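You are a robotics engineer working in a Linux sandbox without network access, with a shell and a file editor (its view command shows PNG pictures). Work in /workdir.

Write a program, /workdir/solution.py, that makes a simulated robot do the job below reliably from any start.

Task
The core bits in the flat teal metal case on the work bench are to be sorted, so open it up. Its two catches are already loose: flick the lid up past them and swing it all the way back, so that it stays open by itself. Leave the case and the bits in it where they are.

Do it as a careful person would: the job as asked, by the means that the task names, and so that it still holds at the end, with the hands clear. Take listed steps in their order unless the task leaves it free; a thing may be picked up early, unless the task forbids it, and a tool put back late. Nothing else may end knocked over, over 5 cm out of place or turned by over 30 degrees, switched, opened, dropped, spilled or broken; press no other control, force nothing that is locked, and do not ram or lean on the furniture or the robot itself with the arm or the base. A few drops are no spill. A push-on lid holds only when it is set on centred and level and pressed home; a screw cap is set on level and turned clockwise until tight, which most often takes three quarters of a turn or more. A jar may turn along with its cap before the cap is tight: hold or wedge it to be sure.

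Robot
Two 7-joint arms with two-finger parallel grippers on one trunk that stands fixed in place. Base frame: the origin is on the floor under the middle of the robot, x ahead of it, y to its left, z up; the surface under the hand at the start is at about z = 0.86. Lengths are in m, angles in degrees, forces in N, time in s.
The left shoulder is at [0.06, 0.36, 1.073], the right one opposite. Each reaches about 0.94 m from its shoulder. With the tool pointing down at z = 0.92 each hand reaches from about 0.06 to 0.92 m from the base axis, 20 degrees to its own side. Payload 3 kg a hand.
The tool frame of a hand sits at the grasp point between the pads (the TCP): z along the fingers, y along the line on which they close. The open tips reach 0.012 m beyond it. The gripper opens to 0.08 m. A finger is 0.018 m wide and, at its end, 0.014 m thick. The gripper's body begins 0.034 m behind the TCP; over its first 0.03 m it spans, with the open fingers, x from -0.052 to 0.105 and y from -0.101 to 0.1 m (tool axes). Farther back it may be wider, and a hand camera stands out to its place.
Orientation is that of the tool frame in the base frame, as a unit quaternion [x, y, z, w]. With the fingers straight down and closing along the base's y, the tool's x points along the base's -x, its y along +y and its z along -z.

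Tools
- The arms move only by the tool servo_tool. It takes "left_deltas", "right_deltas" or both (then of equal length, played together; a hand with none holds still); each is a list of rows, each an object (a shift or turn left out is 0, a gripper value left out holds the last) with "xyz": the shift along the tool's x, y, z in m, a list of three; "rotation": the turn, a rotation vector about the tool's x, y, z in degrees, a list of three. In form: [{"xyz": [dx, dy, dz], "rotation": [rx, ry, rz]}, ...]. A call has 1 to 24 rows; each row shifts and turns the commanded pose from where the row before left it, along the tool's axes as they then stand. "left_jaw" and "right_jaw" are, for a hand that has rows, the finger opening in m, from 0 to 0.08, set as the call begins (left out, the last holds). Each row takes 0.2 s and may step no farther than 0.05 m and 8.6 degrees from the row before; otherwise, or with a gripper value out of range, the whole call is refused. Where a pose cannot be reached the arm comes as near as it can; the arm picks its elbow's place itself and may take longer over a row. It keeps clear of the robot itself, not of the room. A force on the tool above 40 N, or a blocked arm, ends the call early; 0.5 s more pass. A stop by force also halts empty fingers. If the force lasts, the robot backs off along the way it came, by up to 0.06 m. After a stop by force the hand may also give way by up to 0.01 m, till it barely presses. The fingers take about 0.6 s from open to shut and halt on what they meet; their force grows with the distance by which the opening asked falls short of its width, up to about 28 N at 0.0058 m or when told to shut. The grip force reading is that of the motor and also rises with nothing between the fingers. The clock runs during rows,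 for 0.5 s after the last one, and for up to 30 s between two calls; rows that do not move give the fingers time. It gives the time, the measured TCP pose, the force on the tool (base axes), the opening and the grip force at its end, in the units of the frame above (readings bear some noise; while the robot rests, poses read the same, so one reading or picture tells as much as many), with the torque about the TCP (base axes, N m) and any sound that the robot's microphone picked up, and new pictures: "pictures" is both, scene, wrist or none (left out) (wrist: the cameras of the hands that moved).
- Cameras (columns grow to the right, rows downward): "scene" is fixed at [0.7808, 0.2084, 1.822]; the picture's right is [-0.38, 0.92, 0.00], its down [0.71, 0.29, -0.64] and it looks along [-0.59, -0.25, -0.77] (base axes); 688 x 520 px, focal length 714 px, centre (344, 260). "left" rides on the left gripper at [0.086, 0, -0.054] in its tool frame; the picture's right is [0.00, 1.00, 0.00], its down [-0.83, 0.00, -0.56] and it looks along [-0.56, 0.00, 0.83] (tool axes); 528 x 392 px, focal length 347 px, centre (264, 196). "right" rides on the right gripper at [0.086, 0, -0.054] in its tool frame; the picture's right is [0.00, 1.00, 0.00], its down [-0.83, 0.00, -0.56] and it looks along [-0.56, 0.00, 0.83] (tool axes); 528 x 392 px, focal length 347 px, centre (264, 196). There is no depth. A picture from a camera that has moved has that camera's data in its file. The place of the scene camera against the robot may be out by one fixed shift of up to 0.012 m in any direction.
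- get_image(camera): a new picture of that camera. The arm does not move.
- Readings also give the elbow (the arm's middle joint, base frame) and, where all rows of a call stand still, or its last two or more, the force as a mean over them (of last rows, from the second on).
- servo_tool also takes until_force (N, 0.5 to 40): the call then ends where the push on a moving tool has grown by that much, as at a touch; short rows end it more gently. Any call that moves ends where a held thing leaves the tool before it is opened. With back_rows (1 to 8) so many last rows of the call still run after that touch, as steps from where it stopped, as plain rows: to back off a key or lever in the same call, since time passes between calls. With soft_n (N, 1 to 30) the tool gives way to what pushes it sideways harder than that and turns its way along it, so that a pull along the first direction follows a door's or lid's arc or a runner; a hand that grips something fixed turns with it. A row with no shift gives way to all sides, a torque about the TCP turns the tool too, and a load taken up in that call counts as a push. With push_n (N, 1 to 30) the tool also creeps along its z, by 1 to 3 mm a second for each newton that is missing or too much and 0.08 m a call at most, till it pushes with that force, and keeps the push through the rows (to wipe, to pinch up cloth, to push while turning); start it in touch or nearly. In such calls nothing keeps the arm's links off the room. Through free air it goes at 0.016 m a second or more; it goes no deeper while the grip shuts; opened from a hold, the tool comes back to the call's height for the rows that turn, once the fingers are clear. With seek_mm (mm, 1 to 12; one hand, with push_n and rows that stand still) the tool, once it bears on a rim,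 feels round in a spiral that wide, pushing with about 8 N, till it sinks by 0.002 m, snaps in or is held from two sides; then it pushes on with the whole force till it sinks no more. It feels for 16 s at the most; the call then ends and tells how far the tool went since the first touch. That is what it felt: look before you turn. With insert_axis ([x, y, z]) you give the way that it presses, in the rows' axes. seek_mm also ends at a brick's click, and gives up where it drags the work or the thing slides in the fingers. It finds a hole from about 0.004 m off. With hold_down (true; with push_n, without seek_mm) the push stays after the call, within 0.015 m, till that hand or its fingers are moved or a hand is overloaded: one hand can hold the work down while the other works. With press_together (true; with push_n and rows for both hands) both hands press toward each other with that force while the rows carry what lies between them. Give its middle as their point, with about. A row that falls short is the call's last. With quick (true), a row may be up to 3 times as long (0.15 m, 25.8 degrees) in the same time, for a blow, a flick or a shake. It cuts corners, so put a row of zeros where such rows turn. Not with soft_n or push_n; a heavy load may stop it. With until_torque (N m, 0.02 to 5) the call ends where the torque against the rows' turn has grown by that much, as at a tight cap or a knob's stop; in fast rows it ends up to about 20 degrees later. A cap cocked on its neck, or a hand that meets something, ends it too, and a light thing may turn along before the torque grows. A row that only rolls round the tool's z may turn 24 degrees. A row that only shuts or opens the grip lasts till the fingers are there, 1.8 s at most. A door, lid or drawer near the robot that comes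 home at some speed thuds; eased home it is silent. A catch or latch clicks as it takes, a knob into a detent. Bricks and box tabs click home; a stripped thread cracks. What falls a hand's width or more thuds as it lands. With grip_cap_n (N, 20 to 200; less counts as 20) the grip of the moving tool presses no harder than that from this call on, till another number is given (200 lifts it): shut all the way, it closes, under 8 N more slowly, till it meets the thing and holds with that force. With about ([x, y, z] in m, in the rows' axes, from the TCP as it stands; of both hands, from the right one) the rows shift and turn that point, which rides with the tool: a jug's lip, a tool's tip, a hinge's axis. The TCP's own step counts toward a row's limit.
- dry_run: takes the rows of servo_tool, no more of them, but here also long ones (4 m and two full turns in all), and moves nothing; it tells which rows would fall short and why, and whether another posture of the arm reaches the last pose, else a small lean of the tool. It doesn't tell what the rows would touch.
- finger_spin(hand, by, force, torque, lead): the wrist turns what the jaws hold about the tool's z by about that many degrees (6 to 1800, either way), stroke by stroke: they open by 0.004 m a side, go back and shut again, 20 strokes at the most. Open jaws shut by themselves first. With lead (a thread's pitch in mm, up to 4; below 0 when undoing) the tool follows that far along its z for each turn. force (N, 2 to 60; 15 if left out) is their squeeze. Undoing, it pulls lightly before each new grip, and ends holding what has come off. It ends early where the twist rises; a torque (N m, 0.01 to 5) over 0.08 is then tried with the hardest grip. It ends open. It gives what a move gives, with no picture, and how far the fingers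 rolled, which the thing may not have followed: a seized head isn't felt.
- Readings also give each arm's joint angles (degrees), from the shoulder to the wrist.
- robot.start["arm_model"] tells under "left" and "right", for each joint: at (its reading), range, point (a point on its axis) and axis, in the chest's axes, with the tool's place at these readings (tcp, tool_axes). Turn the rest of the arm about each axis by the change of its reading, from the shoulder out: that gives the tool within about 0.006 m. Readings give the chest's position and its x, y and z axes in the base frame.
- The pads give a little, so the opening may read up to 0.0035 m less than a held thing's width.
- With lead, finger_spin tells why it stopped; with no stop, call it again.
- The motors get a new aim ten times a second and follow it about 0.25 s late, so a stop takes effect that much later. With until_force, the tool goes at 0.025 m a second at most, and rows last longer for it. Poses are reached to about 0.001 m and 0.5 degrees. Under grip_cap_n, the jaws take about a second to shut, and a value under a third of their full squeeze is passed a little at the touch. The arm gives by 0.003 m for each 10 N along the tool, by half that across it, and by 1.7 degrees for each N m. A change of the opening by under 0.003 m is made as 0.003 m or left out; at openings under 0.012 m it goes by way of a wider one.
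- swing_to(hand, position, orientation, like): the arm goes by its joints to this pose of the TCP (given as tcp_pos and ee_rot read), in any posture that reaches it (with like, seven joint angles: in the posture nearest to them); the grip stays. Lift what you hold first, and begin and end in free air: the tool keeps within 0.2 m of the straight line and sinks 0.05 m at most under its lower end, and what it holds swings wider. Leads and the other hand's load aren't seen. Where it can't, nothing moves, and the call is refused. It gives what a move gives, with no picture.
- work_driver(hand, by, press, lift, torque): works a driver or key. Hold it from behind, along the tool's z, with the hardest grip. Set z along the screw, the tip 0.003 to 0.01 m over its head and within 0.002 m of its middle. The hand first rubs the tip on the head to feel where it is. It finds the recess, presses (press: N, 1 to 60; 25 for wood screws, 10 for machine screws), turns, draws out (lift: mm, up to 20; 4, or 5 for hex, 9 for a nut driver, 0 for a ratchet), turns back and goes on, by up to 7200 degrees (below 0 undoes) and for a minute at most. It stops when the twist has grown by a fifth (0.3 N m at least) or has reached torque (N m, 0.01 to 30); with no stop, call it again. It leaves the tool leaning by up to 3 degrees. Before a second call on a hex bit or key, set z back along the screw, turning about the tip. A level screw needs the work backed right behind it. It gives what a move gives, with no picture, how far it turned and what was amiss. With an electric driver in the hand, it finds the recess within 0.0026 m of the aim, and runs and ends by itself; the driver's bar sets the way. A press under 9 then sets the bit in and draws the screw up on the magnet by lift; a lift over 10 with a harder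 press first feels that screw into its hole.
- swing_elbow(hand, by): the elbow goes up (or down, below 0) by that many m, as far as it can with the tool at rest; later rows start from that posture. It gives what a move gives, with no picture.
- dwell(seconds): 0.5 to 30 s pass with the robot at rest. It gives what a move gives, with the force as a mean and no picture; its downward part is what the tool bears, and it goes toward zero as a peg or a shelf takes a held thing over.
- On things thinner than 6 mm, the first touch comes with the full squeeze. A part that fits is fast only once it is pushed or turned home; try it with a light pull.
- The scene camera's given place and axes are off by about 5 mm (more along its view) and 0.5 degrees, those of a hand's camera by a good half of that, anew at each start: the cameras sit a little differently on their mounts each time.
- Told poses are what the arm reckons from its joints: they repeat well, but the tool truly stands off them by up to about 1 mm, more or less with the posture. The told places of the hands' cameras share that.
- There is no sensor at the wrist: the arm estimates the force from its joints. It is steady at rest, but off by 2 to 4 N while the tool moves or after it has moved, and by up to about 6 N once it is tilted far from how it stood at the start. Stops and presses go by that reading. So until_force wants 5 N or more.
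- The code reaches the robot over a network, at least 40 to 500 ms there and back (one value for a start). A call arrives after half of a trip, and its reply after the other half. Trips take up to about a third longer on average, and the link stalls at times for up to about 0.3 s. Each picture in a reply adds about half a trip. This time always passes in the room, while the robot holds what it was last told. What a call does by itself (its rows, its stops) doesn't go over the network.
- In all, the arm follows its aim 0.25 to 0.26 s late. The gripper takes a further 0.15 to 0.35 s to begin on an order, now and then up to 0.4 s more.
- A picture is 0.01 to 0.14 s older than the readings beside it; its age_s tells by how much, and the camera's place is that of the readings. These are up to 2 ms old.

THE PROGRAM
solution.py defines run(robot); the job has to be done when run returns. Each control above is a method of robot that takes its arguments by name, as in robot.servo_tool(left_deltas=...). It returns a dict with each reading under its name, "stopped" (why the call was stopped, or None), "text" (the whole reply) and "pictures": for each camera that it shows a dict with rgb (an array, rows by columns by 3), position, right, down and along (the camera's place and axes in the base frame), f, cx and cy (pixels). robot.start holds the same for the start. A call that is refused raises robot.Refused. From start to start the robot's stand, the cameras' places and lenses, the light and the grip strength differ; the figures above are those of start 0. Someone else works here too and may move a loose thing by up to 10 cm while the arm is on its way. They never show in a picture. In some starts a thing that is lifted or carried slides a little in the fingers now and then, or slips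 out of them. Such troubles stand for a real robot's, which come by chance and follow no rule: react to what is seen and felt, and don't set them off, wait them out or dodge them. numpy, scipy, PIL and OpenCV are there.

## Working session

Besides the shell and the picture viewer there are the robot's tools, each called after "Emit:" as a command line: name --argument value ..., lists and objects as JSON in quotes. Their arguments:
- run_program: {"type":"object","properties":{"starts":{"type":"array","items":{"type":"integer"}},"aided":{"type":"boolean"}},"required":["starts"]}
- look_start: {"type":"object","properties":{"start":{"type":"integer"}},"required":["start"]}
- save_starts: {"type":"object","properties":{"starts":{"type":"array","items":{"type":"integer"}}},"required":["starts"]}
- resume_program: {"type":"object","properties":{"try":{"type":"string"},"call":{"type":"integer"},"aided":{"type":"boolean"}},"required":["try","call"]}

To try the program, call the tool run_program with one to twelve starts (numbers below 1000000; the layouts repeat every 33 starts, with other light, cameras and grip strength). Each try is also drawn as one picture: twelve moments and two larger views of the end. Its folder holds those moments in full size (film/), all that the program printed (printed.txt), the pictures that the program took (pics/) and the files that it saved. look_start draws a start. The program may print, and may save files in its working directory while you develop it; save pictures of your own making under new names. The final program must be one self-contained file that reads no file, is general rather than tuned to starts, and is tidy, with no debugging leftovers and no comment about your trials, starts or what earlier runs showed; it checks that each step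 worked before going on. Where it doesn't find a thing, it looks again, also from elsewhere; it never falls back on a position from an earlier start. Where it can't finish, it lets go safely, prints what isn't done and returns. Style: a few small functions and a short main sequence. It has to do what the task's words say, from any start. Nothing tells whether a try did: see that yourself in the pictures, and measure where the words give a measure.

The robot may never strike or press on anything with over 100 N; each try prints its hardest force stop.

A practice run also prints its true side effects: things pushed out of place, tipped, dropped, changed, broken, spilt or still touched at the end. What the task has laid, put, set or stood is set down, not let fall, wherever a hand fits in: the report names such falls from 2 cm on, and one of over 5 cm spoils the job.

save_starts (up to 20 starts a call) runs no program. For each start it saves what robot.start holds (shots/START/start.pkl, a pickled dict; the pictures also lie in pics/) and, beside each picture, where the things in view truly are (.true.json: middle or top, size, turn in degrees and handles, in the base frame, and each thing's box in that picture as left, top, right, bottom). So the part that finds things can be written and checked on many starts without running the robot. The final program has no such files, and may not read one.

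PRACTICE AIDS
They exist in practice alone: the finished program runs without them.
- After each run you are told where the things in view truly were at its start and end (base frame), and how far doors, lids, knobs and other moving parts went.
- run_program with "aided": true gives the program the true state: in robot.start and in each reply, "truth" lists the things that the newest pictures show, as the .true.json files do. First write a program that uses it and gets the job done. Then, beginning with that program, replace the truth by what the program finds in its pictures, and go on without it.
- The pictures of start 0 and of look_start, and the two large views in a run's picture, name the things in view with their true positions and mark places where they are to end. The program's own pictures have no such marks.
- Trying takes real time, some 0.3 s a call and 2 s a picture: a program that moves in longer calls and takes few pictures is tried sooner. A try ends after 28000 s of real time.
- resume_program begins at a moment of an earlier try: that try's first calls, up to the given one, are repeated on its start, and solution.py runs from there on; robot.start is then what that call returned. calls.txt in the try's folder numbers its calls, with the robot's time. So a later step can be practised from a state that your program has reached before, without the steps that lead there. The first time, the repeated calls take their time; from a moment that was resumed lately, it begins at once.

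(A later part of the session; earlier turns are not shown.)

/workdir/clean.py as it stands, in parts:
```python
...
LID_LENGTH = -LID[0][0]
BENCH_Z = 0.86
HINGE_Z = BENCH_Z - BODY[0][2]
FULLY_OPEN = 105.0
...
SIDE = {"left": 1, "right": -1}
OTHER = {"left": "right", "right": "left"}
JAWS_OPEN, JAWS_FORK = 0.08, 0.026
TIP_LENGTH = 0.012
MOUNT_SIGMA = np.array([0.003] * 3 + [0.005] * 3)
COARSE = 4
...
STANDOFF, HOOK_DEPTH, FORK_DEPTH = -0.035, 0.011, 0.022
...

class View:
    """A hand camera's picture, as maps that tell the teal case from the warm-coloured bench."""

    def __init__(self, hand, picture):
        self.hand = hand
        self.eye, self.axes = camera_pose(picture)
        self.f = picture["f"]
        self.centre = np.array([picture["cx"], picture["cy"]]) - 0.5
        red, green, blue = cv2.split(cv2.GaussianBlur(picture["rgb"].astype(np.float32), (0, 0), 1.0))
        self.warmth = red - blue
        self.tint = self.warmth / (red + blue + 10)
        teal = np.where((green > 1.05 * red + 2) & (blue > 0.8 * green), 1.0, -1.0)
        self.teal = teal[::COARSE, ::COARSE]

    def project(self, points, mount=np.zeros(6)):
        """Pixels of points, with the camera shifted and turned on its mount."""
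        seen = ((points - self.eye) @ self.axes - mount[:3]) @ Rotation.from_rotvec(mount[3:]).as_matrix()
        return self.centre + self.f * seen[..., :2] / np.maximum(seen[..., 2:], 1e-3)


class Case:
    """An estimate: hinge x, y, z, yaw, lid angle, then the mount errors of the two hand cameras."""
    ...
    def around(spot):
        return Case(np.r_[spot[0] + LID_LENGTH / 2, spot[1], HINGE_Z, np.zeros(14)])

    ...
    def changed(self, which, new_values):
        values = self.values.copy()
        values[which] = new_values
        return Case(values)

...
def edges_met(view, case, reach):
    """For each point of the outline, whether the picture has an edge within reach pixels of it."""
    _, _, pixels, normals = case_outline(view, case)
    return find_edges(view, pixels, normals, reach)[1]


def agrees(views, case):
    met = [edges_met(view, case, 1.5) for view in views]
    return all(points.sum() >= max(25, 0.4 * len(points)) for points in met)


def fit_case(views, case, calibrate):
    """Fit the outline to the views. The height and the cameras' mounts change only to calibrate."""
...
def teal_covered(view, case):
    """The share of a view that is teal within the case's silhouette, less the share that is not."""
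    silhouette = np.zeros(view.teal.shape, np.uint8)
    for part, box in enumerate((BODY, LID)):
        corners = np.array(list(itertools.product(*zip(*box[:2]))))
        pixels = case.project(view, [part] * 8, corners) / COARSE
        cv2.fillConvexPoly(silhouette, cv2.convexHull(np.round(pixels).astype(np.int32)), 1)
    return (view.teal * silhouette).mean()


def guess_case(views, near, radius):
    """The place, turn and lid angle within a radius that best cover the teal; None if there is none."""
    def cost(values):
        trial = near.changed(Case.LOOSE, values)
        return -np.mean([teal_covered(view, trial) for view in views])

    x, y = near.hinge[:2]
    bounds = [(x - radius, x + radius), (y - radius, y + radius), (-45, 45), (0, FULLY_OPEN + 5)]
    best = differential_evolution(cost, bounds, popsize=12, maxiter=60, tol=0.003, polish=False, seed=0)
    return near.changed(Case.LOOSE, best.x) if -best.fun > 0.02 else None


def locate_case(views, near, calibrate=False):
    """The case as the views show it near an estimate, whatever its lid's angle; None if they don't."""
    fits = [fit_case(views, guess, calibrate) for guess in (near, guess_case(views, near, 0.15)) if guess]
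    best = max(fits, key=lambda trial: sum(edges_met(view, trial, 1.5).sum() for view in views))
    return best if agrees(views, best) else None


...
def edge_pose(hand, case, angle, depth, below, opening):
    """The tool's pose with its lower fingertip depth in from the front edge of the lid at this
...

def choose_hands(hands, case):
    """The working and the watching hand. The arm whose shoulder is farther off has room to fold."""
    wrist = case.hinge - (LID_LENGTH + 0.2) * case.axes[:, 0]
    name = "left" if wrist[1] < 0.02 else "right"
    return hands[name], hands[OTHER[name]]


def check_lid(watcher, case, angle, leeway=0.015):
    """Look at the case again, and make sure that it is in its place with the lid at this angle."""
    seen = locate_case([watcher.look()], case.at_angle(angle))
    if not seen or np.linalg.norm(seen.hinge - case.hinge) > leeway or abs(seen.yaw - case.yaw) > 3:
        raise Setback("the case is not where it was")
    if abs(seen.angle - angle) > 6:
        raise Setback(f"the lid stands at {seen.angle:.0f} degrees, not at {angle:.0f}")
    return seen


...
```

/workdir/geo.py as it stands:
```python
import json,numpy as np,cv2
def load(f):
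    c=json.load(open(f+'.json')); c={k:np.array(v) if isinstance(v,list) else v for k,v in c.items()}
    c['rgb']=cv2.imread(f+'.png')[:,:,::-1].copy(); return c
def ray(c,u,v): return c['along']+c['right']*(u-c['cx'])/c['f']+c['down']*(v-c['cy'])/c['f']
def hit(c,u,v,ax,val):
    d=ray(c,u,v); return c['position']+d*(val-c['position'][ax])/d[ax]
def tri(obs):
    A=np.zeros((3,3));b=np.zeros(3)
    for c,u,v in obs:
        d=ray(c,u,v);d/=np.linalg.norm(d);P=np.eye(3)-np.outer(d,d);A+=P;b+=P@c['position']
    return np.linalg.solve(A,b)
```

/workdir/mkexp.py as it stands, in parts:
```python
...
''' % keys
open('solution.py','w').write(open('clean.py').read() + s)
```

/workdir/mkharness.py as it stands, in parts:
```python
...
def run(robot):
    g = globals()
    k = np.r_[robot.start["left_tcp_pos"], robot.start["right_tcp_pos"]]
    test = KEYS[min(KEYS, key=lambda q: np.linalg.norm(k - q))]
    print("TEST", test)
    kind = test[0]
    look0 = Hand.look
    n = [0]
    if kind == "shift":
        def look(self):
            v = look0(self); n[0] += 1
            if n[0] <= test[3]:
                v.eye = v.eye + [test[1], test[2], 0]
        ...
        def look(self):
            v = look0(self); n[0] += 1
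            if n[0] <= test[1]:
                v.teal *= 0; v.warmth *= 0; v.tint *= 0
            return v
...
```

View /workdir/m.png

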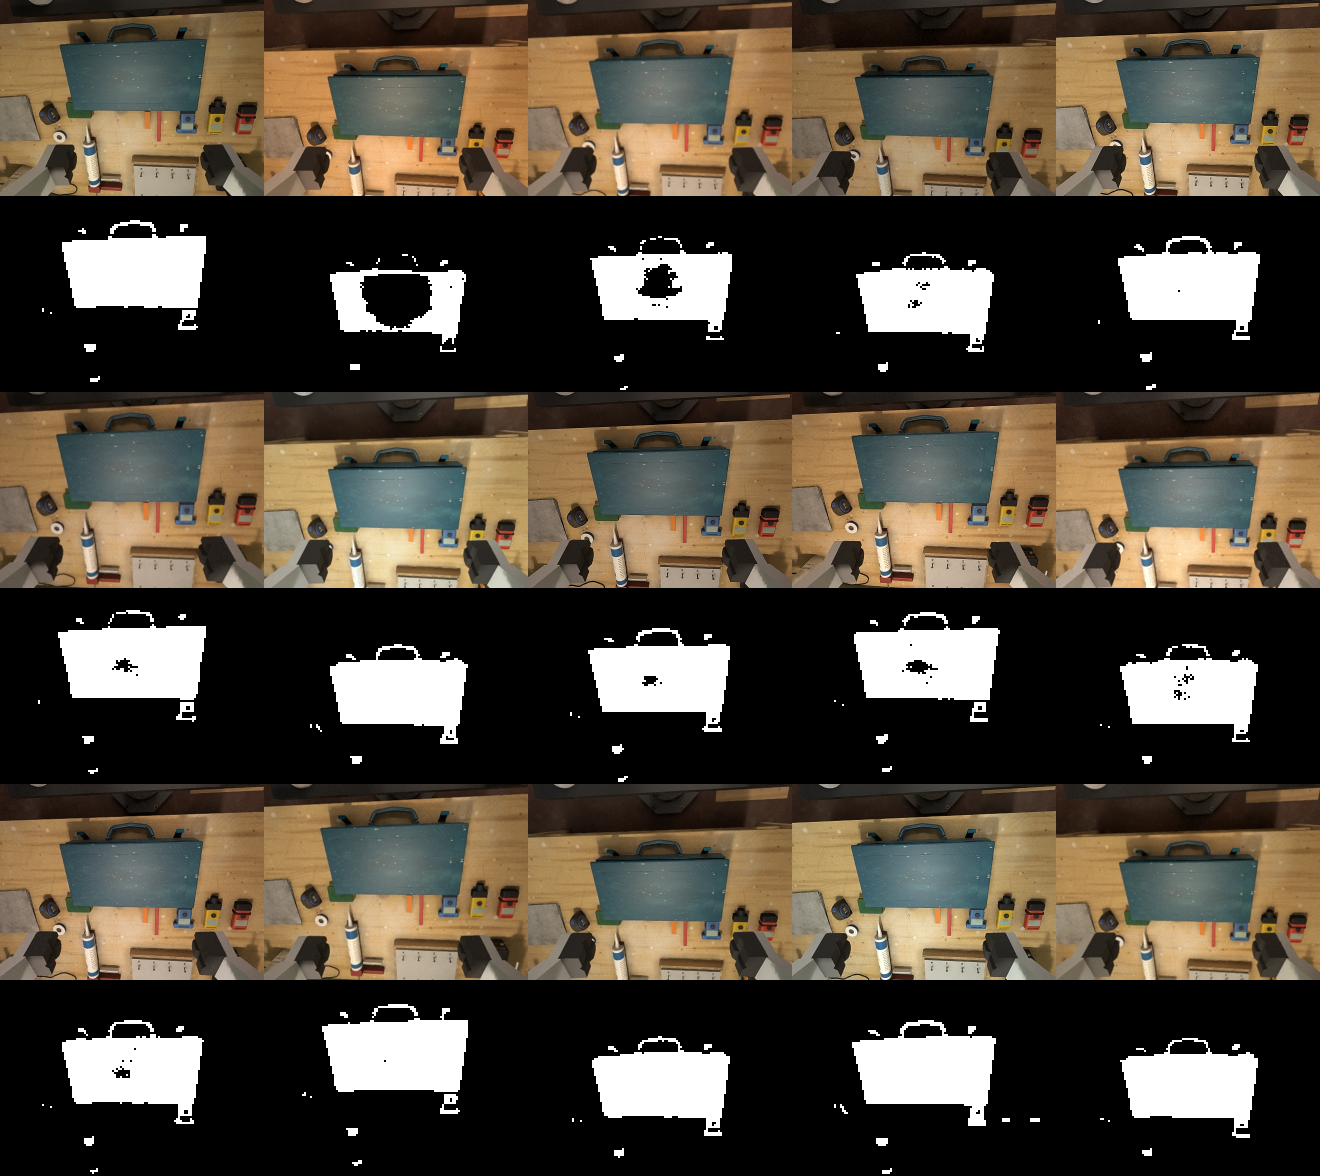

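```bash
cd /workdir && cat > t7.py <<'EOF'
import glob, numpy as np, cv2
from geo import load
import clean as S
np.set_printoptions(suppress=True, precision=2, linewidth=200)
def bench(rgb):
    w=rgb[...,0]-rgb[...,2]
    return np.median(rgb[w>np.percentile(w,85)],axis=0)
allb=[]
for s in range(33):
    for h in ('left','right'):
        f=glob.glob(f'shots/{s}/pics/*_{h}.png')[0][:-4]
        b=bench(cv2.GaussianBlur(load(f)['rgb'].astype(np.float32),(0,0),1)); allb.append([b[0],b[1]/b[0],b[2]/b[0]])
allb=np.array(allb); print('start pics', allb.min(0), np.median(allb,0), allb.max(0))
for d in sorted(glob.glob('runs/009_*')+glob.glob('runs/010_*'))[:8]:
    fs=sorted(f[:-4] for f in glob.glob(d+'/pics/*.png') if '/000_' not in f)
    row=[]
    for f in fs:
        b=bench(cv2.GaussianBlur(load(f)['rgb'].astype(np.float32),(0,0),1)); row.append(f"{f.split('_')[-1][0]}{b[0]:.0f},{b[1]/b[0]:.2f},{b[2]/b[0]:.2f}")
    print(d[5:], *row)
EOF
python3 t7.py
```

```text
start pics [127.74   0.7    0.41] [174.31   0.78   0.49] [207.78   0.89   0.6 ]
009_start0 l164,0.79,0.48 l155,0.80,0.50 r123,0.78,0.50 l157,0.81,0.51 r147,0.79,0.50 r142,0.79,0.50 r132,0.79,0.51 l160,0.80,0.50 r139,0.79,0.50
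009_start1 l204,0.70,0.40 l231,0.71,0.42 r201,0.77,0.47 l209,0.72,0.48 r189,0.76,0.46 r192,0.76,0.47 r183,0.76,0.47 l190,0.71,0.41 r173,0.76,0.46
009_start2 l188,0.74,0.44 l188,0.75,0.47 r160,0.76,0.47 l176,0.76,0.47 r154,0.77,0.47 r154,0.77,0.48 r147,0.76,0.47 l177,0.75,0.46 r152,0.77,0.47
010_start13 l148,0.77,0.46 l177,0.78,0.50 r194,0.78,0.52 l167,0.78,0.48 r179,0.79,0.51 r196,0.79,0.52 r178,0.79,0.52 l159,0.78,0.49 r163,0.79,0.51
010_start14 l185,0.79,0.49 l188,0.79,0.51 r185,0.80,0.51 l191,0.80,0.53 r204,0.80,0.51 r209,0.80,0.52 r187,0.80,0.52 l167,0.79,0.50 r181,0.80,0.52
010_start15 l169,0.76,0.47 l208,0.78,0.50 r169,0.77,0.49 l152,0.78,0.52 r184,0.77,0.47 r180,0.77,0.48 r177,0.78,0.50 l176,0.77,0.50 r173,0.78,0.49
010_start16 l199,0.83,0.53 l224,0.84,0.56 r178,0.83,0.54 l186,0.92,0.58 r186,0.83,0.54 r196,0.84,0.56 r177,0.84,0.55 l201,0.84,0.55 r184,0.84,0.55
010_start17 l160,0.77,0.47 l183,0.77,0.50 r212,0.78,0.50 l171,0.78,0.49 r197,0.78,0.50 r197,0.78,0.50 r184,0.78,0.50 l178,0.78,0.50 r186,0.78,0.50
```

```bash
cd /workdir && python3 - <<'EOF'
s = open('clean.py').read()
def rep(old, new):
    global s
    assert s.count(old) == 1, (s.count(old), old)
    s = s.replace(old, new)
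def cut(a, b, new):
    global s
    i, j = s.index(a), s.index(b)
    s = s[:i] + new + s[j:]
rep("BENCH_Z = 0.86\n", "BENCH_Z, BENCH_RGB = 0.86, (180, 140, 90)\n")
rep('''class View:
''', '''def balanced(rgb):
    """The picture, smoothed and freed of its colour cast by the bench, the warmest thing in it."""
    rgb = cv2.GaussianBlur(rgb.astype(np.float32), (0, 0), 1.0)
    warmth = rgb[..., 0] - rgb[..., 2]
    bench = np.median(rgb[warmth >= np.percentile(warmth, 85)], axis=0)
    return rgb * (BENCH_RGB / (bench + 1))


class View:
''')
rep('''cv2.split(cv2.GaussianBlur(picture["rgb"].astype(np.float32), (0, 0), 1.0))''', '''cv2.split(balanced(picture["rgb"]))''')
rep('''        teal = np.where((green > 1.05 * red + 2) & (blue > 0.8 * green), 1.0, -1.0)
        self.teal = teal[::COARSE, ::COARSE]
''', '''        self.teal = ((green > red) & (blue > 0.8 * green))[::COARSE, ::COARSE]
''')
rep('''    """The share of a view that is teal within the case's silhouette, less the share that is not."""
''', '''    """How well the case's silhouette covers the teal in a view, and nothing else."""
''')
rep("    return (view.teal * silhouette).mean()", "    return (np.where(view.teal, 1.0, -0.6) * silhouette).mean()")
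cut("def choose_hands(", "def check_lid(", '''def choose_hands(hands, case):
    """The working and the watching hand. The arm whose shoulder is farther off has more room to
    fold in front of the case, so it does the work unless the open lid is out of its reach."""
    wrist = case.hinge - (LID_LENGTH + 0.2) * case.axes[:, 0]
    name = "left" if wrist[1] < 0.02 else "right"
    last_place, _ = edge_pose(hands[name], case, FULLY_OPEN, FORK_DEPTH, 0, JAWS_FORK)
    if np.linalg.norm(last_place[:2] - SHOULDER * [1, SIDE[name]]) > ARM_REACH:
        name = OTHER[name]
    return hands[name], hands[OTHER[name]]


''')
rep("JAWS_OPEN, JAWS_FORK = 0.08, 0.026\n", "SHOULDER, ARM_REACH = np.array([0.06, 0.36]), 0.76\nJAWS_OPEN, JAWS_FORK = 0.08, 0.026\n")
open('clean.py','w').write(s)
EOF
cat > t4.py <<'EOF'
import glob, time, sys, numpy as np, cv2
from geo import load
import clean as S
np.set_printoptions(suppress=True, precision=3, linewidth=200)
STRESS = len(sys.argv) > 1
def job(d):
    s=int(d.split('start')[1]); rng = np.random.default_rng(s)
    x={0:.49,3:.49,6:.49,9:.49,12:.49,15:.49,18:.49,21:.49}.get(s, .59 if s in (1,4,7,10,13,16,19,22,24,26,28) else .54)
    gain={h:rng.uniform(.85,1.15,3)*rng.uniform(.6,1.2) for h in S.SIDE}
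    def V(f):
        h=f.split('_')[-1]; p=load(f)
        if STRESS:
            im=cv2.GaussianBlur(p['rgb'].astype(np.float32),(0,0),0.8)*gain[h]+rng.normal(0,4,p['rgb'].shape)
            p['rgb']=np.clip(im,0,255).astype(np.uint8)
        return S.View(h,p)
    vs = [V(f) for f in sorted(f[:-4] for f in glob.glob(d+'/pics/*.png') if '/000_' not in f)]
    g = S.guess_case(vs[:1], S.Case.around((0.43,0)), 0.3)
    if g is None: return d+" NO GUESS"
    c = S.locate_case(vs[:3], g, True)
    if c is None: return d+" NO FIT"
    c = S.fit_case(vs[:4], c, True)
    sh = lambda v,c: S.edges_met(v,c,1.5).mean()
    out=f"{s:2d} cover {S.teal_covered(vs[0],g):.2f} fit {np.r_[(c.hinge-[x,0,.924])*1000,c.yaw,c.angle].round(1)} share {min(sh(v,c) for v in vs[:4]):.2f} |"
    for sel in ([4],[5],[6],[7,8]):
        near = c.changed(S.Case.LOOSE, c.values[S.Case.LOOSE] + [*rng.uniform(-.08,.08,2), rng.uniform(-20,20), rng.uniform(0,100)])
        e = S.locate_case([vs[i] for i in sel], near)
        out += "  " + ("None" if e is None else f"{np.linalg.norm(e.hinge-c.hinge)*1000:.1f}mm {e.angle:.1f} ({min(sh(vs[i],e) for i in sel):.2f})")
    return out
from multiprocessing import Pool
with Pool(2) as p:
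    for o in p.imap(job, sorted(glob.glob('runs/009_*')+glob.glob('runs/010_*'))): print(o)
EOF
OMP_NUM_THREADS=1 python3 t4.py; echo stress; OMP_NUM_THREADS=1 python3 t4.py 1
```

```text
 0 cover 0.18 fit [-0.1 -0.9 -0.7  0.   6.1] share 0.76 |  0.3mm 6.0 (0.87)  0.7mm 29.3 (0.82)  0.9mm 89.2 (0.73)  1.0mm 105.1 (0.69)
 1 cover 0.15 fit [ 0.5  0.3  0.2 -0.   6.1] share 0.76 |  0.1mm 6.0 (0.88)  1.0mm 29.6 (0.84)  1.1mm 29.9 (0.47)  1.0mm 105.3 (0.72)
 2 cover 0.17 fit [-0.1 -0.8 -1.5  0.   6.1] share 0.76 |  0.2mm 6.0 (0.88)  0.8mm 29.0 (0.83)  0.8mm 89.0 (0.73)  0.7mm 105.5 (0.69)
13 cover 0.15 fit [-0.7 -1.1 -0.7 -0.1  6.1] share 0.75 |  0.1mm 6.1 (0.87)  0.8mm 29.4 (0.83)  1.5mm 89.0 (0.71)  1.0mm 105.1 (0.73)
14 cover 0.17 fit [ 0.1  1.2  1.2 -0.1  6. ] share 0.75 |  0.2mm 5.9 (0.86)  0.5mm 30.1 (0.81)  None  0.7mm 104.6 (0.78)
15 cover 0.18 fit [ 0.3  0.6 -2.1  0.2  6.1] share 0.74 |  0.1mm 6.1 (0.88)  0.7mm 29.2 (0.83)  0.9mm 89.2 (0.74)  0.8mm 105.3 (0.79)
16 cover 0.15 fit [-0.4  0.3  0.4  0.   6.2] share 0.76 |  0.1mm 6.2 (0.86)  0.7mm 29.4 (0.82)  1.3mm 89.1 (0.74)  1.3mm 105.0 (0.72)
17 cover 0.17 fit [-0.1 -0.6  0.4  0.1  6.2] share 0.74 |  0.5mm 6.1 (0.86)  0.7mm 29.5 (0.82)  0.6mm 89.1 (0.74)  0.7mm 105.2 (0.72)
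18 cover 0.18 fit [-0.2  0.4 -0.2 -0.1  6.1] share 0.73 |  0.2mm 6.0 (0.87)  0.7mm 29.5 (0.83)  0.7mm 89.2 (0.73)  0.7mm 104.8 (0.72)
19 cover 0.16 fit [-0.7 -1.1 -0.7  0.1  6.2] share 0.74 |  0.1mm 5.9 (0.87)  1.0mm 29.0 (0.82)  2.1mm 88.5 (0.75)  1.8mm 105.2 (0.69)
20 cover 0.17 fit [-0.7  0.6 -0.4 -0.   6.1] share 0.77 |  0.2mm 6.0 (0.86)  0.7mm 29.6 (0.81)  0.9mm 89.1 (0.71)  1.0mm 105.2 (0.63)
21 cover 0.18 fit [ 0.1 -0.3 -1.6  0.1  6.1] share 0.77 |  9.7mm 75.3 (0.42)  0.8mm 29.3 (0.82)  1.9mm 88.7 (0.71)  1.4mm 104.7 (0.71)
22 cover 0.16 fit [1.1 1.1 0.2 0.  6.1] share 0.77 |  0.0mm 5.9 (0.87)  0.6mm 29.9 (0.80)  1.4mm 89.4 (0.74)  1.5mm 105.2 (0.66)
23 cover 0.17 fit [ 0.1 -1.1 -0.5  0.2  6.2] share 0.78 |  0.1mm 6.2 (0.86)  0.5mm 29.6 (0.81)  0.9mm 89.3 (0.74)  0.8mm 104.9 (0.67)
24 cover 0.15 fit [ 0.5 -0.9 -1.   0.1  6. ] share 0.75 |  0.0mm 5.9 (0.86)  0.7mm 29.2 (0.82)  None  1.5mm 104.9 (0.72)
stress
 0 cover 0.18 fit [-0.1 -1.  -0.6  0.   6.1] share 0.72 |  0.4mm 5.9 (0.86)  0.4mm 29.5 (0.79)  0.9mm 89.1 (0.71)  1.2mm 105.0 (0.71)
 1 cover 0.15 fit [ 0.5  0.3 -0.1 -0.   6.2] share 0.54 |  0.1mm 6.1 (0.88)  1.0mm 29.6 (0.82)  0.8mm 90.0 (0.74)  0.8mm 105.4 (0.68)
 2 cover 0.17 fit [-0.1 -0.9 -1.6 -0.   6. ] share 0.73 |  1.0mm 5.8 (0.87)  0.7mm 29.0 (0.80)  0.7mm 89.0 (0.72)  0.8mm 105.4 (0.71)
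13 cover 0.15 fit [-0.7 -1.2 -0.8 -0.2  6.1] share 0.75 |  0.3mm 6.0 (0.85)  0.7mm 29.5 (0.83)  None  0.9mm 105.2 (0.67)
14 cover 0.17 fit [ 0.2  1.3  1.1 -0.1  6.1] share 0.75 |  0.2mm 6.0 (0.86)  0.7mm 30.1 (0.80)  0.8mm 89.6 (0.72)  0.7mm 104.6 (0.71)
15 cover 0.18 fit [ 0.4  0.8 -1.9  0.2  6.2] share 0.71 |  0.2mm 6.1 (0.86)  0.6mm 29.2 (0.80)  0.9mm 89.2 (0.72)  0.7mm 105.3 (0.75)
16 cover 0.15 fit [-0.4  0.3  0.4  0.   6.1] share 0.71 |  0.1mm 6.2 (0.84)  0.7mm 29.4 (0.81)  None  1.4mm 105.0 (0.67)
17 cover 0.17 fit [-0.1 -0.5  0.4  0.1  6.2] share 0.75 |  0.6mm 6.1 (0.87)  0.6mm 29.5 (0.80)  0.7mm 89.1 (0.72)  0.7mm 105.1 (0.66)
18 cover 0.18 fit [-0.3  0.3 -0.3 -0.1  6. ] share 0.71 |  0.1mm 5.9 (0.84)  0.7mm 29.5 (0.82)  None  0.8mm 104.7 (0.72)
19 cover 0.16 fit [-0.8 -1.  -0.8  0.1  6.2] share 0.74 |  0.8mm 5.8 (0.86)  1.1mm 29.0 (0.81)  2.1mm 88.5 (0.73)  1.9mm 105.2 (0.60)
20 cover 0.17 fit [-0.7  0.7 -0.6 -0.   6.2] share 0.76 |  0.7mm 5.8 (0.85)  1.1mm 29.5 (0.79)  None  1.1mm 105.1 (0.65)
21 cover 0.18 fit [ 0.2 -0.2 -1.4  0.1  6.2] share 0.73 |  0.4mm 6.2 (0.84)  0.6mm 29.3 (0.81)  1.6mm 88.8 (0.71)  1.3mm 104.7 (0.68)
22 cover 0.16 fit [1.1 1.2 0.3 0.1 6.1] share 0.76 |  0.1mm 5.8 (0.86)  0.7mm 30.0 (0.81)  None  1.5mm 105.2 (0.63)
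23 cover 0.17 fit [ 0.1 -1.  -0.6  0.2  6.2] share 0.76 |  0.2mm 6.2 (0.87)  0.8mm 29.7 (0.79)  1.2mm 89.4 (0.74)  0.8mm 104.9 (0.69)
24 cover 0.16 fit [ 0.5 -1.  -1.   0.1  6. ] share 0.75 |  0.1mm 5.8 (0.86)  0.6mm 29.2 (0.81)  1.4mm 88.9 (0.74)  1.4mm 104.9 (0.72)
```

```bash
cd /workdir && sed -i 's/best = differential_evolution(cost, bounds, popsize=12, maxiter=60, tol=0.003, polish=False, seed=0)/best = differential_evolution(cost, bounds, strategy="rand1bin", maxiter=70, polish=False, seed=0)/; s/max(25, 0.4 \* len(points))/max(25, 0.45 * len(points))/' clean.py && time OMP_NUM_THREADS=1 python3 t4.py 1
```

```text
 0 cover 0.18 fit [-0.1 -1.  -0.6  0.   6.1] share 0.72 |  0.4mm 5.9 (0.86)  0.4mm 29.5 (0.79)  0.9mm 89.1 (0.71)  1.2mm 105.0 (0.71)
 1 cover 0.15 fit [ 0.5  0.3 -0.1 -0.   6.2] share 0.54 |  0.1mm 6.1 (0.88)  1.0mm 29.6 (0.82)  0.8mm 90.0 (0.74)  0.8mm 105.4 (0.68)
 2 cover 0.17 fit [-0.1 -0.9 -1.6 -0.   6.1] share 0.73 |  1.0mm 5.8 (0.87)  0.7mm 29.0 (0.80)  0.7mm 89.0 (0.72)  0.8mm 105.4 (0.71)
13 cover 0.15 fit [-0.7 -1.2 -0.8 -0.2  6.1] share 0.75 |  0.3mm 6.0 (0.85)  0.7mm 29.5 (0.83)  1.2mm 89.1 (0.70)  0.9mm 105.2 (0.67)
14 cover 0.17 fit [ 0.2  1.3  1.1 -0.1  6.1] share 0.75 |  0.2mm 6.0 (0.86)  0.7mm 30.1 (0.80)  0.8mm 89.6 (0.72)  0.7mm 104.6 (0.71)
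15 cover 0.18 fit [ 0.4  0.8 -1.9  0.2  6.2] share 0.71 |  0.3mm 6.1 (0.86)  0.6mm 29.2 (0.80)  0.9mm 89.2 (0.72)  0.7mm 105.3 (0.75)
16 cover 0.15 fit [-0.4  0.3  0.4  0.   6.1] share 0.71 |  0.1mm 6.2 (0.84)  0.7mm 29.4 (0.81)  1.3mm 89.1 (0.74)  1.4mm 105.0 (0.67)
17 cover 0.17 fit [-0.1 -0.5  0.4  0.1  6.2] share 0.75 |  0.6mm 6.1 (0.87)  0.6mm 29.5 (0.80)  0.7mm 89.1 (0.72)  0.7mm 105.1 (0.66)
18 cover 0.18 fit [-0.3  0.3 -0.3 -0.1  6. ] share 0.71 |  0.1mm 5.9 (0.84)  0.7mm 29.5 (0.82)  0.9mm 89.2 (0.71)  0.7mm 104.7 (0.72)
19 cover 0.16 fit [-0.8 -1.  -0.8  0.1  6.2] share 0.74 |  0.8mm 5.8 (0.86)  1.1mm 29.0 (0.81)  2.1mm 88.5 (0.73)  1.9mm 105.2 (0.60)
20 cover 0.17 fit [-0.7  0.7 -0.6 -0.   6.2] share 0.76 |  0.7mm 5.8 (0.85)  1.1mm 29.5 (0.79)  1.0mm 89.1 (0.71)  1.0mm 105.1 (0.65)
21 cover 0.18 fit [ 0.2 -0.2 -1.4  0.1  6.2] share 0.73 |  0.4mm 6.2 (0.84)  0.6mm 29.3 (0.81)  1.7mm 88.7 (0.70)  1.3mm 104.7 (0.68)
22 cover 0.16 fit [1.1 1.2 0.3 0.1 6.1] share 0.76 |  0.1mm 5.8 (0.86)  0.8mm 30.0 (0.81)  1.5mm 89.4 (0.71)  1.5mm 105.2 (0.63)
23 cover 0.17 fit [ 0.1 -1.  -0.6  0.2  6.2] share 0.76 |  0.2mm 6.2 (0.87)  0.8mm 29.7 (0.79)  1.2mm 89.4 (0.74)  0.8mm 104.9 (0.69)
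24 cover 0.15 fit [ 0.5 -1.  -1.   0.1  6. ] share 0.75 |  0.1mm 5.9 (0.86)  0.6mm 29.2 (0.81)  1.4mm 88.9 (0.74)  1.4mm 104.9 (0.72)
real	0m49.190s
user	1m31.673s
sys	0m0.590s
```

```bash
cd /workdir && sed -i 's/v.teal \*= 0;/v.teal[:] = False;/; s/^    print("TEST", test)/    print("TEST", test); np.set_printoptions(suppress=True)/' mkharness.py && python3 mkharness.py '{"1":["shove",1,0.11,0.09],"7":["shove",-1,0.11,0.09],"18":["shove",1,0.18,0.05],"14":["shove",-1,0.18,0.05],"15":["shift",0.05,-0.08,4],"17":["break",45.0,75.0]}' && python3 -c "import ast;ast.parse(open('solution.py').read())"
```

```text
(no output)
```

Emit:
run_program --starts '[1,7,18,14,15,17]'

```text
start 1: the program ran to its end; ended at 106 s after 47 calls; force stops 0; side effects: case was pushed out of place; grout sponge was pushed out of place; picture: runs/020_start1/film.png
truly, at the start (base frame, m): drill bit case lid middle [0.48, 0.0, 0.942], turned to 6.2 degrees (shut 0.0, open 105.0)
truly, at the end (base frame, m): drill bit case lid middle [0.628, -0.081, 1.029], turned to 105.0 degrees (shut 0.0, open 105.0); stud finder button middle [0.642, 0.19, 0.891], slid to -0.0 (shut 0.0, open 0.003); tape measure middle [0.634, -0.349, 0.893], turned -171.0 degrees
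truly, parts that move: drill bit case lid turns from 0 (shut) to 105 (open) degrees: 6.2 at the start, 6.1 to 105 on the way, 105 at the end; laser measure button slides from 0 (shut) to 3 (open) mm: -0 at the start, -0 to -0 on the way, -0 at the end; damp meter button slides from 0 (shut) to 3 (open) mm: -0 at the start, -0 to -0 on the way, -0 at the end; battery release catch turns from 0 (shut) to 12 (open) degrees: -0 at the start, -0 to -0 on the way, -0 at the end; drill bit case left catch turns from 0 (shut) to 80 (open) degrees: 25 at the start, 25 to 25.1 on the way, 25.1 at the end; stud finder button slides from 0 (shut) to 3 (open) mm: -0 at the start, -0 to -0 on the way, -0 at the end; drill bit case handle turns from -60 (shut) to 25 (open) degrees: 22.4 at the start, 22.4 to 22.9 on the way, 22.9 at the end; battery release catch turns from 0 (shut) to 12 (open) degrees: -0 at the start, -0 to -0 on the way, -0 at the end
TEST ['shove', 1, 0.11, 0.09]
found [ 0.593 -0.082  0.924  1.756  6.019]
Setback: the left hand fell short.
found [  0.593  -0.082   0.924   1.67  105.292]
Done: the lid stays open by itself at 105.3 degrees.

start 7: the program ran to its end; ended at 104 s after 47 calls; force stops 0; side effects: case was pushed out of place; grout sponge was pushed out of place; picture: runs/020_start7/film.png
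truly, at the start (base frame, m): drill bit case lid middle [0.48, 0.0, 0.942], turned to 6.2 degrees (shut 0.0, open 105.0); tape measure middle [0.63, -0.33, 0.893], turned -160.0 degrees; battery release catch middle [0.67, 0.53, 0.996], turned to -0.0 degrees (shut 0.0, open 12.0); sponge middle [0.61, -0.21, 0.876]; damp meter button middle [0.642, 0.29, 0.891], slid to -0.0 (shut 0.0, open 0.003); stud finder button middle [0.642, 0.19, 0.891], slid to -0.0 (shut 0.0, open 0.003); laser measure button middle [0.642, 0.39, 0.891], slid to -0.0 (shut 0.0, open 0.003); damp meter middle [0.646, 0.29, 0.874], turned -90.0 degrees; battery pack middle [0.67, 0.57, 0.994], turned -90.0 degrees; stud finder middle [0.65, 0.19, 0.874], turned -90.0 degrees; thread tape middle [0.74, -0.32, 0.868], turned 180.0 degrees; laser measure middle [0.65, 0.39, 0.874], turned -90.0 degrees
truly, at the end (base frame, m): drill bit case lid middle [0.636, 0.077, 1.029], turned to 104.7 degrees (shut 0.0, open 105.0); battery release catch middle [0.67, 0.53, 0.996], turned to -0.0 degrees (shut 0.0, open 12.0); battery pack middle [0.67, 0.57, 0.994], turned -90.0 degrees; sander switch middle [0.626, 0.57, 0.92], turned to -0.0 degrees (shut 0.0, open 50.0); tape measure middle [0.63, -0.33, 0.893], turned -160.0 degrees; laser measure button middle [0.642, 0.39, 0.891], slid to -0.0 (shut 0.0, open 0.003)
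truly, parts that move: drill bit case lid turns from 0 (shut) to 105 (open) degrees: 6.2 at the start, 6.1 to 104.7 on the way, 104.7 at the end; battery release catch turns from 0 (shut) to 12 (open) degrees: -0 at the start, -0 to -0 on the way, -0 at the end; damp meter button slides from 0 (shut) to 3 (open) mm: -0 at the start, -0 to -0 on the way, -0 at the end; stud finder button slides from 0 (shut) to 3 (open) mm: -0 at the start, -0 to -0 on the way, -0 at the end; laser measure button slides from 0 (shut) to 3 (open) mm: -0 at the start, -0 to -0 on the way, -0 at the end; drill bit case right catch turns from 0 (shut) to 80 (open) degrees: 25 at the start, 25 to 25.1 on the way, 25.1 at the end; drill bit case handle turns from -60 (shut) to 25 (open) degrees: 22.4 at the start, 22.4 to 22.9 on the way, 22.9 at the end; drill bit case left catch turns from 0 (shut) to 80 (open) degrees: 25 at the start, 25 to 25.1 on the way, 25.1 at the end
TEST ['shove', -1, 0.11, 0.09]
found [ 0.598  0.078  0.921 -3.439  5.973]
found [  0.601   0.077   0.921  -4.306 104.67 ]
Done: the lid stays open by itself at 104.7 degrees.

start 18: the program crashed; ended at 23 s after 10 calls; force stops 0; side effects: none; picture: runs/020_start18/film.png
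truly, at the start (base frame, m): drill bit case lid middle [0.38, 0.0, 0.942], turned to 6.2 degrees (shut 0.0, open 105.0)
truly, at the end (base frame, m): drill bit case lid middle [0.38, 0.0, 0.942], turned to 6.2 degrees (shut 0.0, open 105.0); drill bit case left catch middle [0.251, 0.148, 0.907], turned to 25.0 degrees (shut 0.0, open 80.0); damp meter button middle [0.542, 0.29, 0.891], slid to -0.0 (shut 0.0, open 0.003); stud finder button middle [0.542, 0.19, 0.891], slid to -0.0 (shut 0.0, open 0.003); damp meter middle [0.546, 0.29, 0.874], turned -90.0 degrees; stud finder middle [0.55, 0.19, 0.874], turned -90.0 degrees; drill bit case handle middle [0.235, -0.001, 0.885], turned to 22.4 degrees (shut -60.0, open 25.0); drill bit case middle [0.38, 0.0, 0.892], turned -90.0 degrees; laser measure middle [0.55, 0.39, 0.874], turned -90.0 degrees; carpenter's pencil middle [0.58, 0.09, 0.863], turned -180.0 degrees; levelling wedge middle [0.56, 0.045, 0.868], turned -180.0 degrees; battery release catch middle [0.57, 0.53, 0.996], turned to -0.0 degrees (shut 0.0, open 12.0); sander switch middle [0.526, 0.57, 0.92], turned to -0.0 degrees (shut 0.0, open 50.0); drill bit case right catch middle [0.251, -0.148, 0.907], turned to 25.0 degrees (shut 0.0, open 80.0); battery pack middle [0.57, 0.57, 0.994], turned -90.0 degrees; palm sander middle [0.57, 0.57, 0.915], turned -90.0 degrees
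truly, parts that move: drill bit case lid turns from 0 (shut) to 105 (open) degrees: 6.2 at the start, 6.2 to 6.2 on the way, 6.2 at the end; battery release catch turns from 0 (shut) to 12 (open) degrees: -0 at the start, -0 to -0 on the way, -0 at the end; laser measure button slides from 0 (shut) to 3 (open) mm: -0 at the start, -0 to -0 on the way, -0 at the end; damp meter button slides from 0 (shut) to 3 (open) mm: -0 at the start, -0 to -0 on the way, -0 at the end; drill bit case left catch turns from 0 (shut) to 80 (open) degrees: 25 at the start, 25 to 25 on the way, 25 at the end; stud finder button slides from 0 (shut) to 3 (open) mm: -0 at the start, -0 to -0 on the way, -0 at the end; drill bit case handle turns from -60 (shut) to 25 (open) degrees: 22.4 at the start, 22.4 to 22.4 on the way, 22.4 at the end; sander switch turns from 0 (shut) to 50 (open) degrees: -0 at the start, -0 to -0 on the way, -0 at the end
TEST ['shove', 1, 0.18, 0.05]
Traceback (most recent call last):
  File "solution.py", line 512, in run
    h.move((p, ax), until_force=15)
    ~~~~~~^^^^^^^^^^^^^^^^^^^^^^^^^
  File "solution.py", line 291, in move
    raise Setback(f"the {self.name} hand fell short")
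<run_path>.Setback: the left hand fell short

start 14: the program ran to its end; ended at 98 s after 46 calls; force stops 0; side effects: none; picture: runs/020_start14/film.png
truly, at the start (base frame, m): drill bit case lid middle [0.43, 0.0, 0.942], turned to 6.2 degrees (shut 0.0, open 105.0); drill bit case right catch middle [0.301, -0.148, 0.907], turned to 25.0 degrees (shut 0.0, open 80.0); stud finder button middle [0.592, 0.19, 0.891], slid to -0.0 (shut 0.0, open 0.003); damp meter button middle [0.592, 0.29, 0.891], slid to -0.0 (shut 0.0, open 0.003); sponge middle [0.56, -0.21, 0.876]
truly, at the end (base frame, m): drill bit case lid middle [0.599, 0.017, 1.029], turned to 105.0 degrees (shut 0.0, open 105.0); battery release catch middle [0.62, 0.53, 0.996], turned to -0.0 degrees (shut 0.0, open 12.0); battery pack middle [0.62, 0.57, 0.994], turned -90.0 degrees; tape measure middle [0.58, -0.33, 0.893], turned -160.0 degrees; laser measure button middle [0.592, 0.39, 0.891], slid to -0.0 (shut 0.0, open 0.003); damp meter button middle [0.592, 0.29, 0.891], slid to -0.0 (shut 0.0, open 0.003); drill bit case left catch middle [0.347, 0.2, 0.907], turned to 25.1 degrees (shut 0.0, open 80.0)
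truly, parts that move: drill bit case lid turns from 0 (shut) to 105 (open) degrees: 6.2 at the start, 6.1 to 105 on the way, 105 at the end; drill bit case right catch turns from 0 (shut) to 80 (open) degrees: 25 at the start, 25 to 25.1 on the way, 25.1 at the end; stud finder button slides from 0 (shut) to 3 (open) mm: -0 at the start, -0 to -0 on the way, -0 at the end; damp meter button slides from 0 (shut) to 3 (open) mm: -0 at the start, -0 to -0 on the way, -0 at the end; laser measure button slides from 0 (shut) to 3 (open) mm: -0 at the start, -0 to -0 on the way, -0 at the end; battery release catch turns from 0 (shut) to 12 (open) degrees: -0 at the start, -0 to -0 on the way, -0 at the end; drill bit case handle turns from -60 (shut) to 25 (open) degrees: 22.4 at the start, 22.4 to 22.7 on the way, 22.7 at the end; drill bit case left catch turns from 0 (shut) to 80 (open) degrees: 25 at the start, 25 to 25.1 on the way, 25.1 at the end
TEST ['shove', -1, 0.18, 0.05]
found [ 0.564  0.022  0.923 -7.601  6.001]
found [  0.565   0.022   0.923  -7.713 105.058]
Done: the lid stays open by itself at 105.1 degrees.

start 15: the program ran to its end; ended at 83 s after 42 calls; force stops 0; side effects: none; picture: runs/020_start15/film.png
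truly, at the start (base frame, m): drill bit case lid middle [0.38, 0.0, 0.942], turned to 6.2 degrees (shut 0.0, open 105.0); tape measure middle [0.53, -0.33, 0.893], turned -160.0 degrees; sponge middle [0.51, -0.21, 0.876]; thread tape middle [0.64, -0.32, 0.868], turned 180.0 degrees
truly, at the end (base frame, m): drill bit case lid middle [0.525, 0.0, 1.029], turned to 104.7 degrees (shut 0.0, open 105.0); battery release catch middle [0.57, 0.53, 0.996], turned to -0.0 degrees (shut 0.0, open 12.0); battery pack middle [0.57, 0.57, 0.994], turned -90.0 degrees; tape measure middle [0.53, -0.33, 0.893], turned -160.0 degrees
truly, parts that move: drill bit case lid turns from 0 (shut) to 105 (open) degrees: 6.2 at the start, 6.2 to 104.7 on the way, 104.7 at the end; damp meter button slides from 0 (shut) to 3 (open) mm: -0 at the start, -0 to -0 on the way, -0 at the end; stud finder button slides from 0 (shut) to 3 (open) mm: -0 at the start, -0 to -0 on the way, -0 at the end; laser measure button slides from 0 (shut) to 3 (open) mm: -0 at the start, -0 to -0 on the way, -0 at the end; drill bit case left catch turns from 0 (shut) to 80 (open) degrees: 25 at the start, 25 to 25.1 on the way, 25.1 at the end; battery release catch turns from 0 (shut) to 12 (open) degrees: -0 at the start, -0 to -0 on the way, -0 at the end; drill bit case right catch turns from 0 (shut) to 80 (open) degrees: 25 at the start, 25 to 25.1 on the way, 25.1 at the end; drill bit case handle turns from -60 (shut) to 25 (open) degrees: 22.4 at the start, 22.4 to 22.7 on the way, 22.7 at the end
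TEST ['shift', 0.05, -0.08, 4]
found [ 0.541 -0.079  0.923  0.281  6.273]
Setback: the case is not where it was.
found [0.49  0.001 0.923 0.266 6.157]
found [  0.492   0.001   0.923   0.113 105.016]
Done: the lid stays open by itself at 105.0 degrees.

start 17: the program ran to its end; ended at 111 s after 51 calls; force stops 0; side effects: none; picture: runs/020_start17/film.png
truly, at the start (base frame, m): drill bit case lid middle [0.43, 0.0, 0.942], turned to 6.2 degrees (shut 0.0, open 105.0); tape measure middle [0.58, -0.33, 0.893], turned -160.0 degrees; sponge middle [0.56, -0.21, 0.876]
truly, at the end (base frame, m): drill bit case lid middle [0.575, 0.0, 1.029], turned to 104.7 degrees (shut 0.0, open 105.0); battery release catch middle [0.62, 0.53, 0.996], turned to -0.0 degrees (shut 0.0, open 12.0); battery pack middle [0.62, 0.57, 0.994], turned -90.0 degrees; tape measure middle [0.58, -0.33, 0.893], turned -160.0 degrees
truly, parts that move: drill bit case lid turns from 0 (shut) to 105 (open) degrees: 6.2 at the start, 6.2 to 104.7 on the way, 104.7 at the end; battery release catch turns from 0 (shut) to 12 (open) degrees: -0 at the start, -0 to -0 on the way, -0 at the end; damp meter button slides from 0 (shut) to 3 (open) mm: -0 at the start, -0 to -0 on the way, -0 at the end; laser measure button slides from 0 (shut) to 3 (open) mm: -0 at the start, -0 to -0 on the way, -0 at the end; drill bit case handle turns from -60 (shut) to 25 (open) degrees: 22.4 at the start, 22.4 to 22.7 on the way, 22.7 at the end; drill bit case right catch turns from 0 (shut) to 80 (open) degrees: 25 at the start, 25 to 25.1 on the way, 25.1 at the end; drill bit case left catch turns from 0 (shut) to 80 (open) degrees: 25 at the start, 25 to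 25.1 on the way, 25.1 at the end; stud finder button slides from 0 (shut) to 3 (open) mm: -0 at the start, -0 to -0 on the way, -0 at the end
TEST ['break', 45.0, 75.0]
found [ 0.539 -0.002  0.921  0.04   6.127]
Setback: forced.
found [ 0.54  -0.001  0.921 -0.04  44.534]
Setback: forced.
found [ 0.54  -0.001  0.921 -0.01  74.043]
found [  0.54   -0.001   0.921  -0.069 105.009]
Done: the lid stays open by itself at 105.0 degrees.
```

```bash
cd /workdir && cp clean.py solution.py; tail -12 runs/020_start1/calls.txt | tr '\n' ';'; cat > solution.py <<'EOF'
def run(robot):
    print(robot.start["text"][:700])
    robot.get_image(camera="right")
EOF
```

```text
36 81.4 s get_image;37 85.2 s servo_tool;38 85.4 s get_image;39 89.4 s servo_tool;40 89.6 s get_image;41 96.0 s servo_tool;42 98.7 s servo_tool;43 100.8 s servo_tool;44 104.4 s servo_tool;45 105.5 s servo_tool;46 105.7 s get_image;47 106.0 s get_image;
```

Emit:
resume_program --try "runs/020_start1" --call 43

```text
start 1: the program ran to its end; ended at 101 s after 1 calls; force stops 0; side effects: case was pushed out of place; grout sponge was pushed out of place; picture: runs/021_start1/film.png
truly, at the start (base frame, m): drill bit case lid middle [0.48, 0.0, 0.942], turned to 6.2 degrees (shut 0.0, open 105.0)
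truly, at the end (base frame, m): drill bit case lid middle [0.628, -0.081, 1.029], turned to 105.0 degrees (shut 0.0, open 105.0); levelling wedge middle [0.66, 0.045, 0.868], turned -180.0 degrees; 38 mm diamond core bit middle [0.482, -0.062, 0.882], turned -178.0 degrees; 22 mm diamond core bit middle [0.484, -0.119, 0.874], turned -178.0 degrees; drill bit case middle [0.483, -0.085, 0.892], turned -88.0 degrees; 30 mm diamond core bit middle [0.48, -0.001, 0.878], turned -178.0 degrees; carpenter's pencil middle [0.68, 0.09, 0.863], turned -180.0 degrees; 30 mm diamond core bit middle [0.486, -0.181, 0.878], turned -178.0 degrees; loaded sealant cartridge middle [0.82, -0.19, 0.888], turned 180.0 degrees; sponge middle [0.622, -0.287, 0.876]; 38 mm diamond core bit middle [0.488, -0.242, 0.882], turned -178.0 degrees; 22 mm diamond core bit middle [0.479, 0.061, 0.874], turned -178.0 degrees; tape measure middle [0.634, -0.349, 0.893], turned -171.0 degrees; stud finder button middle [0.642, 0.19, 0.891], slid to -0.0 (shut 0.0, open 0.003); thread tape middle [0.74, -0.32, 0.868], turned -180.0 degrees; sealant gun trigger middle [0.941, -0.118, 0.882], turned to -0.0 degrees (shut 0.0, open 19.0)
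truly, parts that move: drill bit case lid turns from 0 (shut) to 105 (open) degrees: 6.2 at the start, 6.1 to 105 on the way, 105 at the end; battery release catch turns from 0 (shut) to 12 (open) degrees: -0 at the start, -0 to -0 on the way, -0 at the end; laser measure button slides from 0 (shut) to 3 (open) mm: -0 at the start, -0 to -0 on the way, -0 at the end; damp meter button slides from 0 (shut) to 3 (open) mm: -0 at the start, -0 to -0 on the way, -0 at the end; drill bit case left catch turns from 0 (shut) to 80 (open) degrees: 25 at the start, 25 to 25.1 on the way, 25.1 at the end; stud finder button slides from 0 (shut) to 3 (open) mm: -0 at the start, -0 to -0 on the way, -0 at the end; sander switch turns from 0 (shut) to 50 (open) degrees: -0 at the start, -0 to -0 on the way, -0 at the end; board screw 1 slides from 0 (shut) to 20 (open) mm: 0 at the start, 0 to 0 on the way, 0 at the end
time: 100.8
left_tcp_pos: [0.6699, -0.0805, 1.1791]
left_ee_rot: [0.697, 0.716, 0.032, 0.03]
left_force: [0.5, 0.5, 0.1]
left_ft_torque: [-0.03, -0.12, 0.05]
left_finger_gap: 0.08
left_grasp_force: 0.1
left_joint angles: [-132.5, -54.4, 138.2, 24.7, 31.5, 101.8, -58.4]
left_elbow: [0.2981, 0.1808, 1.2071]
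left hand out of reach, approached as far as the arm can: row 7 (row 7: the arm is stretched; short by 0.01 m and 0.0 degrees)
right_tcp_pos: [0.4867, -0.4347, 1.3048]
right_ee_rot: [-0.701, 0.702, 0.092, 0.091]
right_force: [-0.8, 1.4, 0.2]
right_ft_torque: [-0.11, 0.01, -0.2]
right_finger_gap: 0.08
right_grasp_force: 0.0
right_joint angles: [18.4, -20.9, -27.5, 103.8, 5.3, 96.9, -96.7]
ri
```

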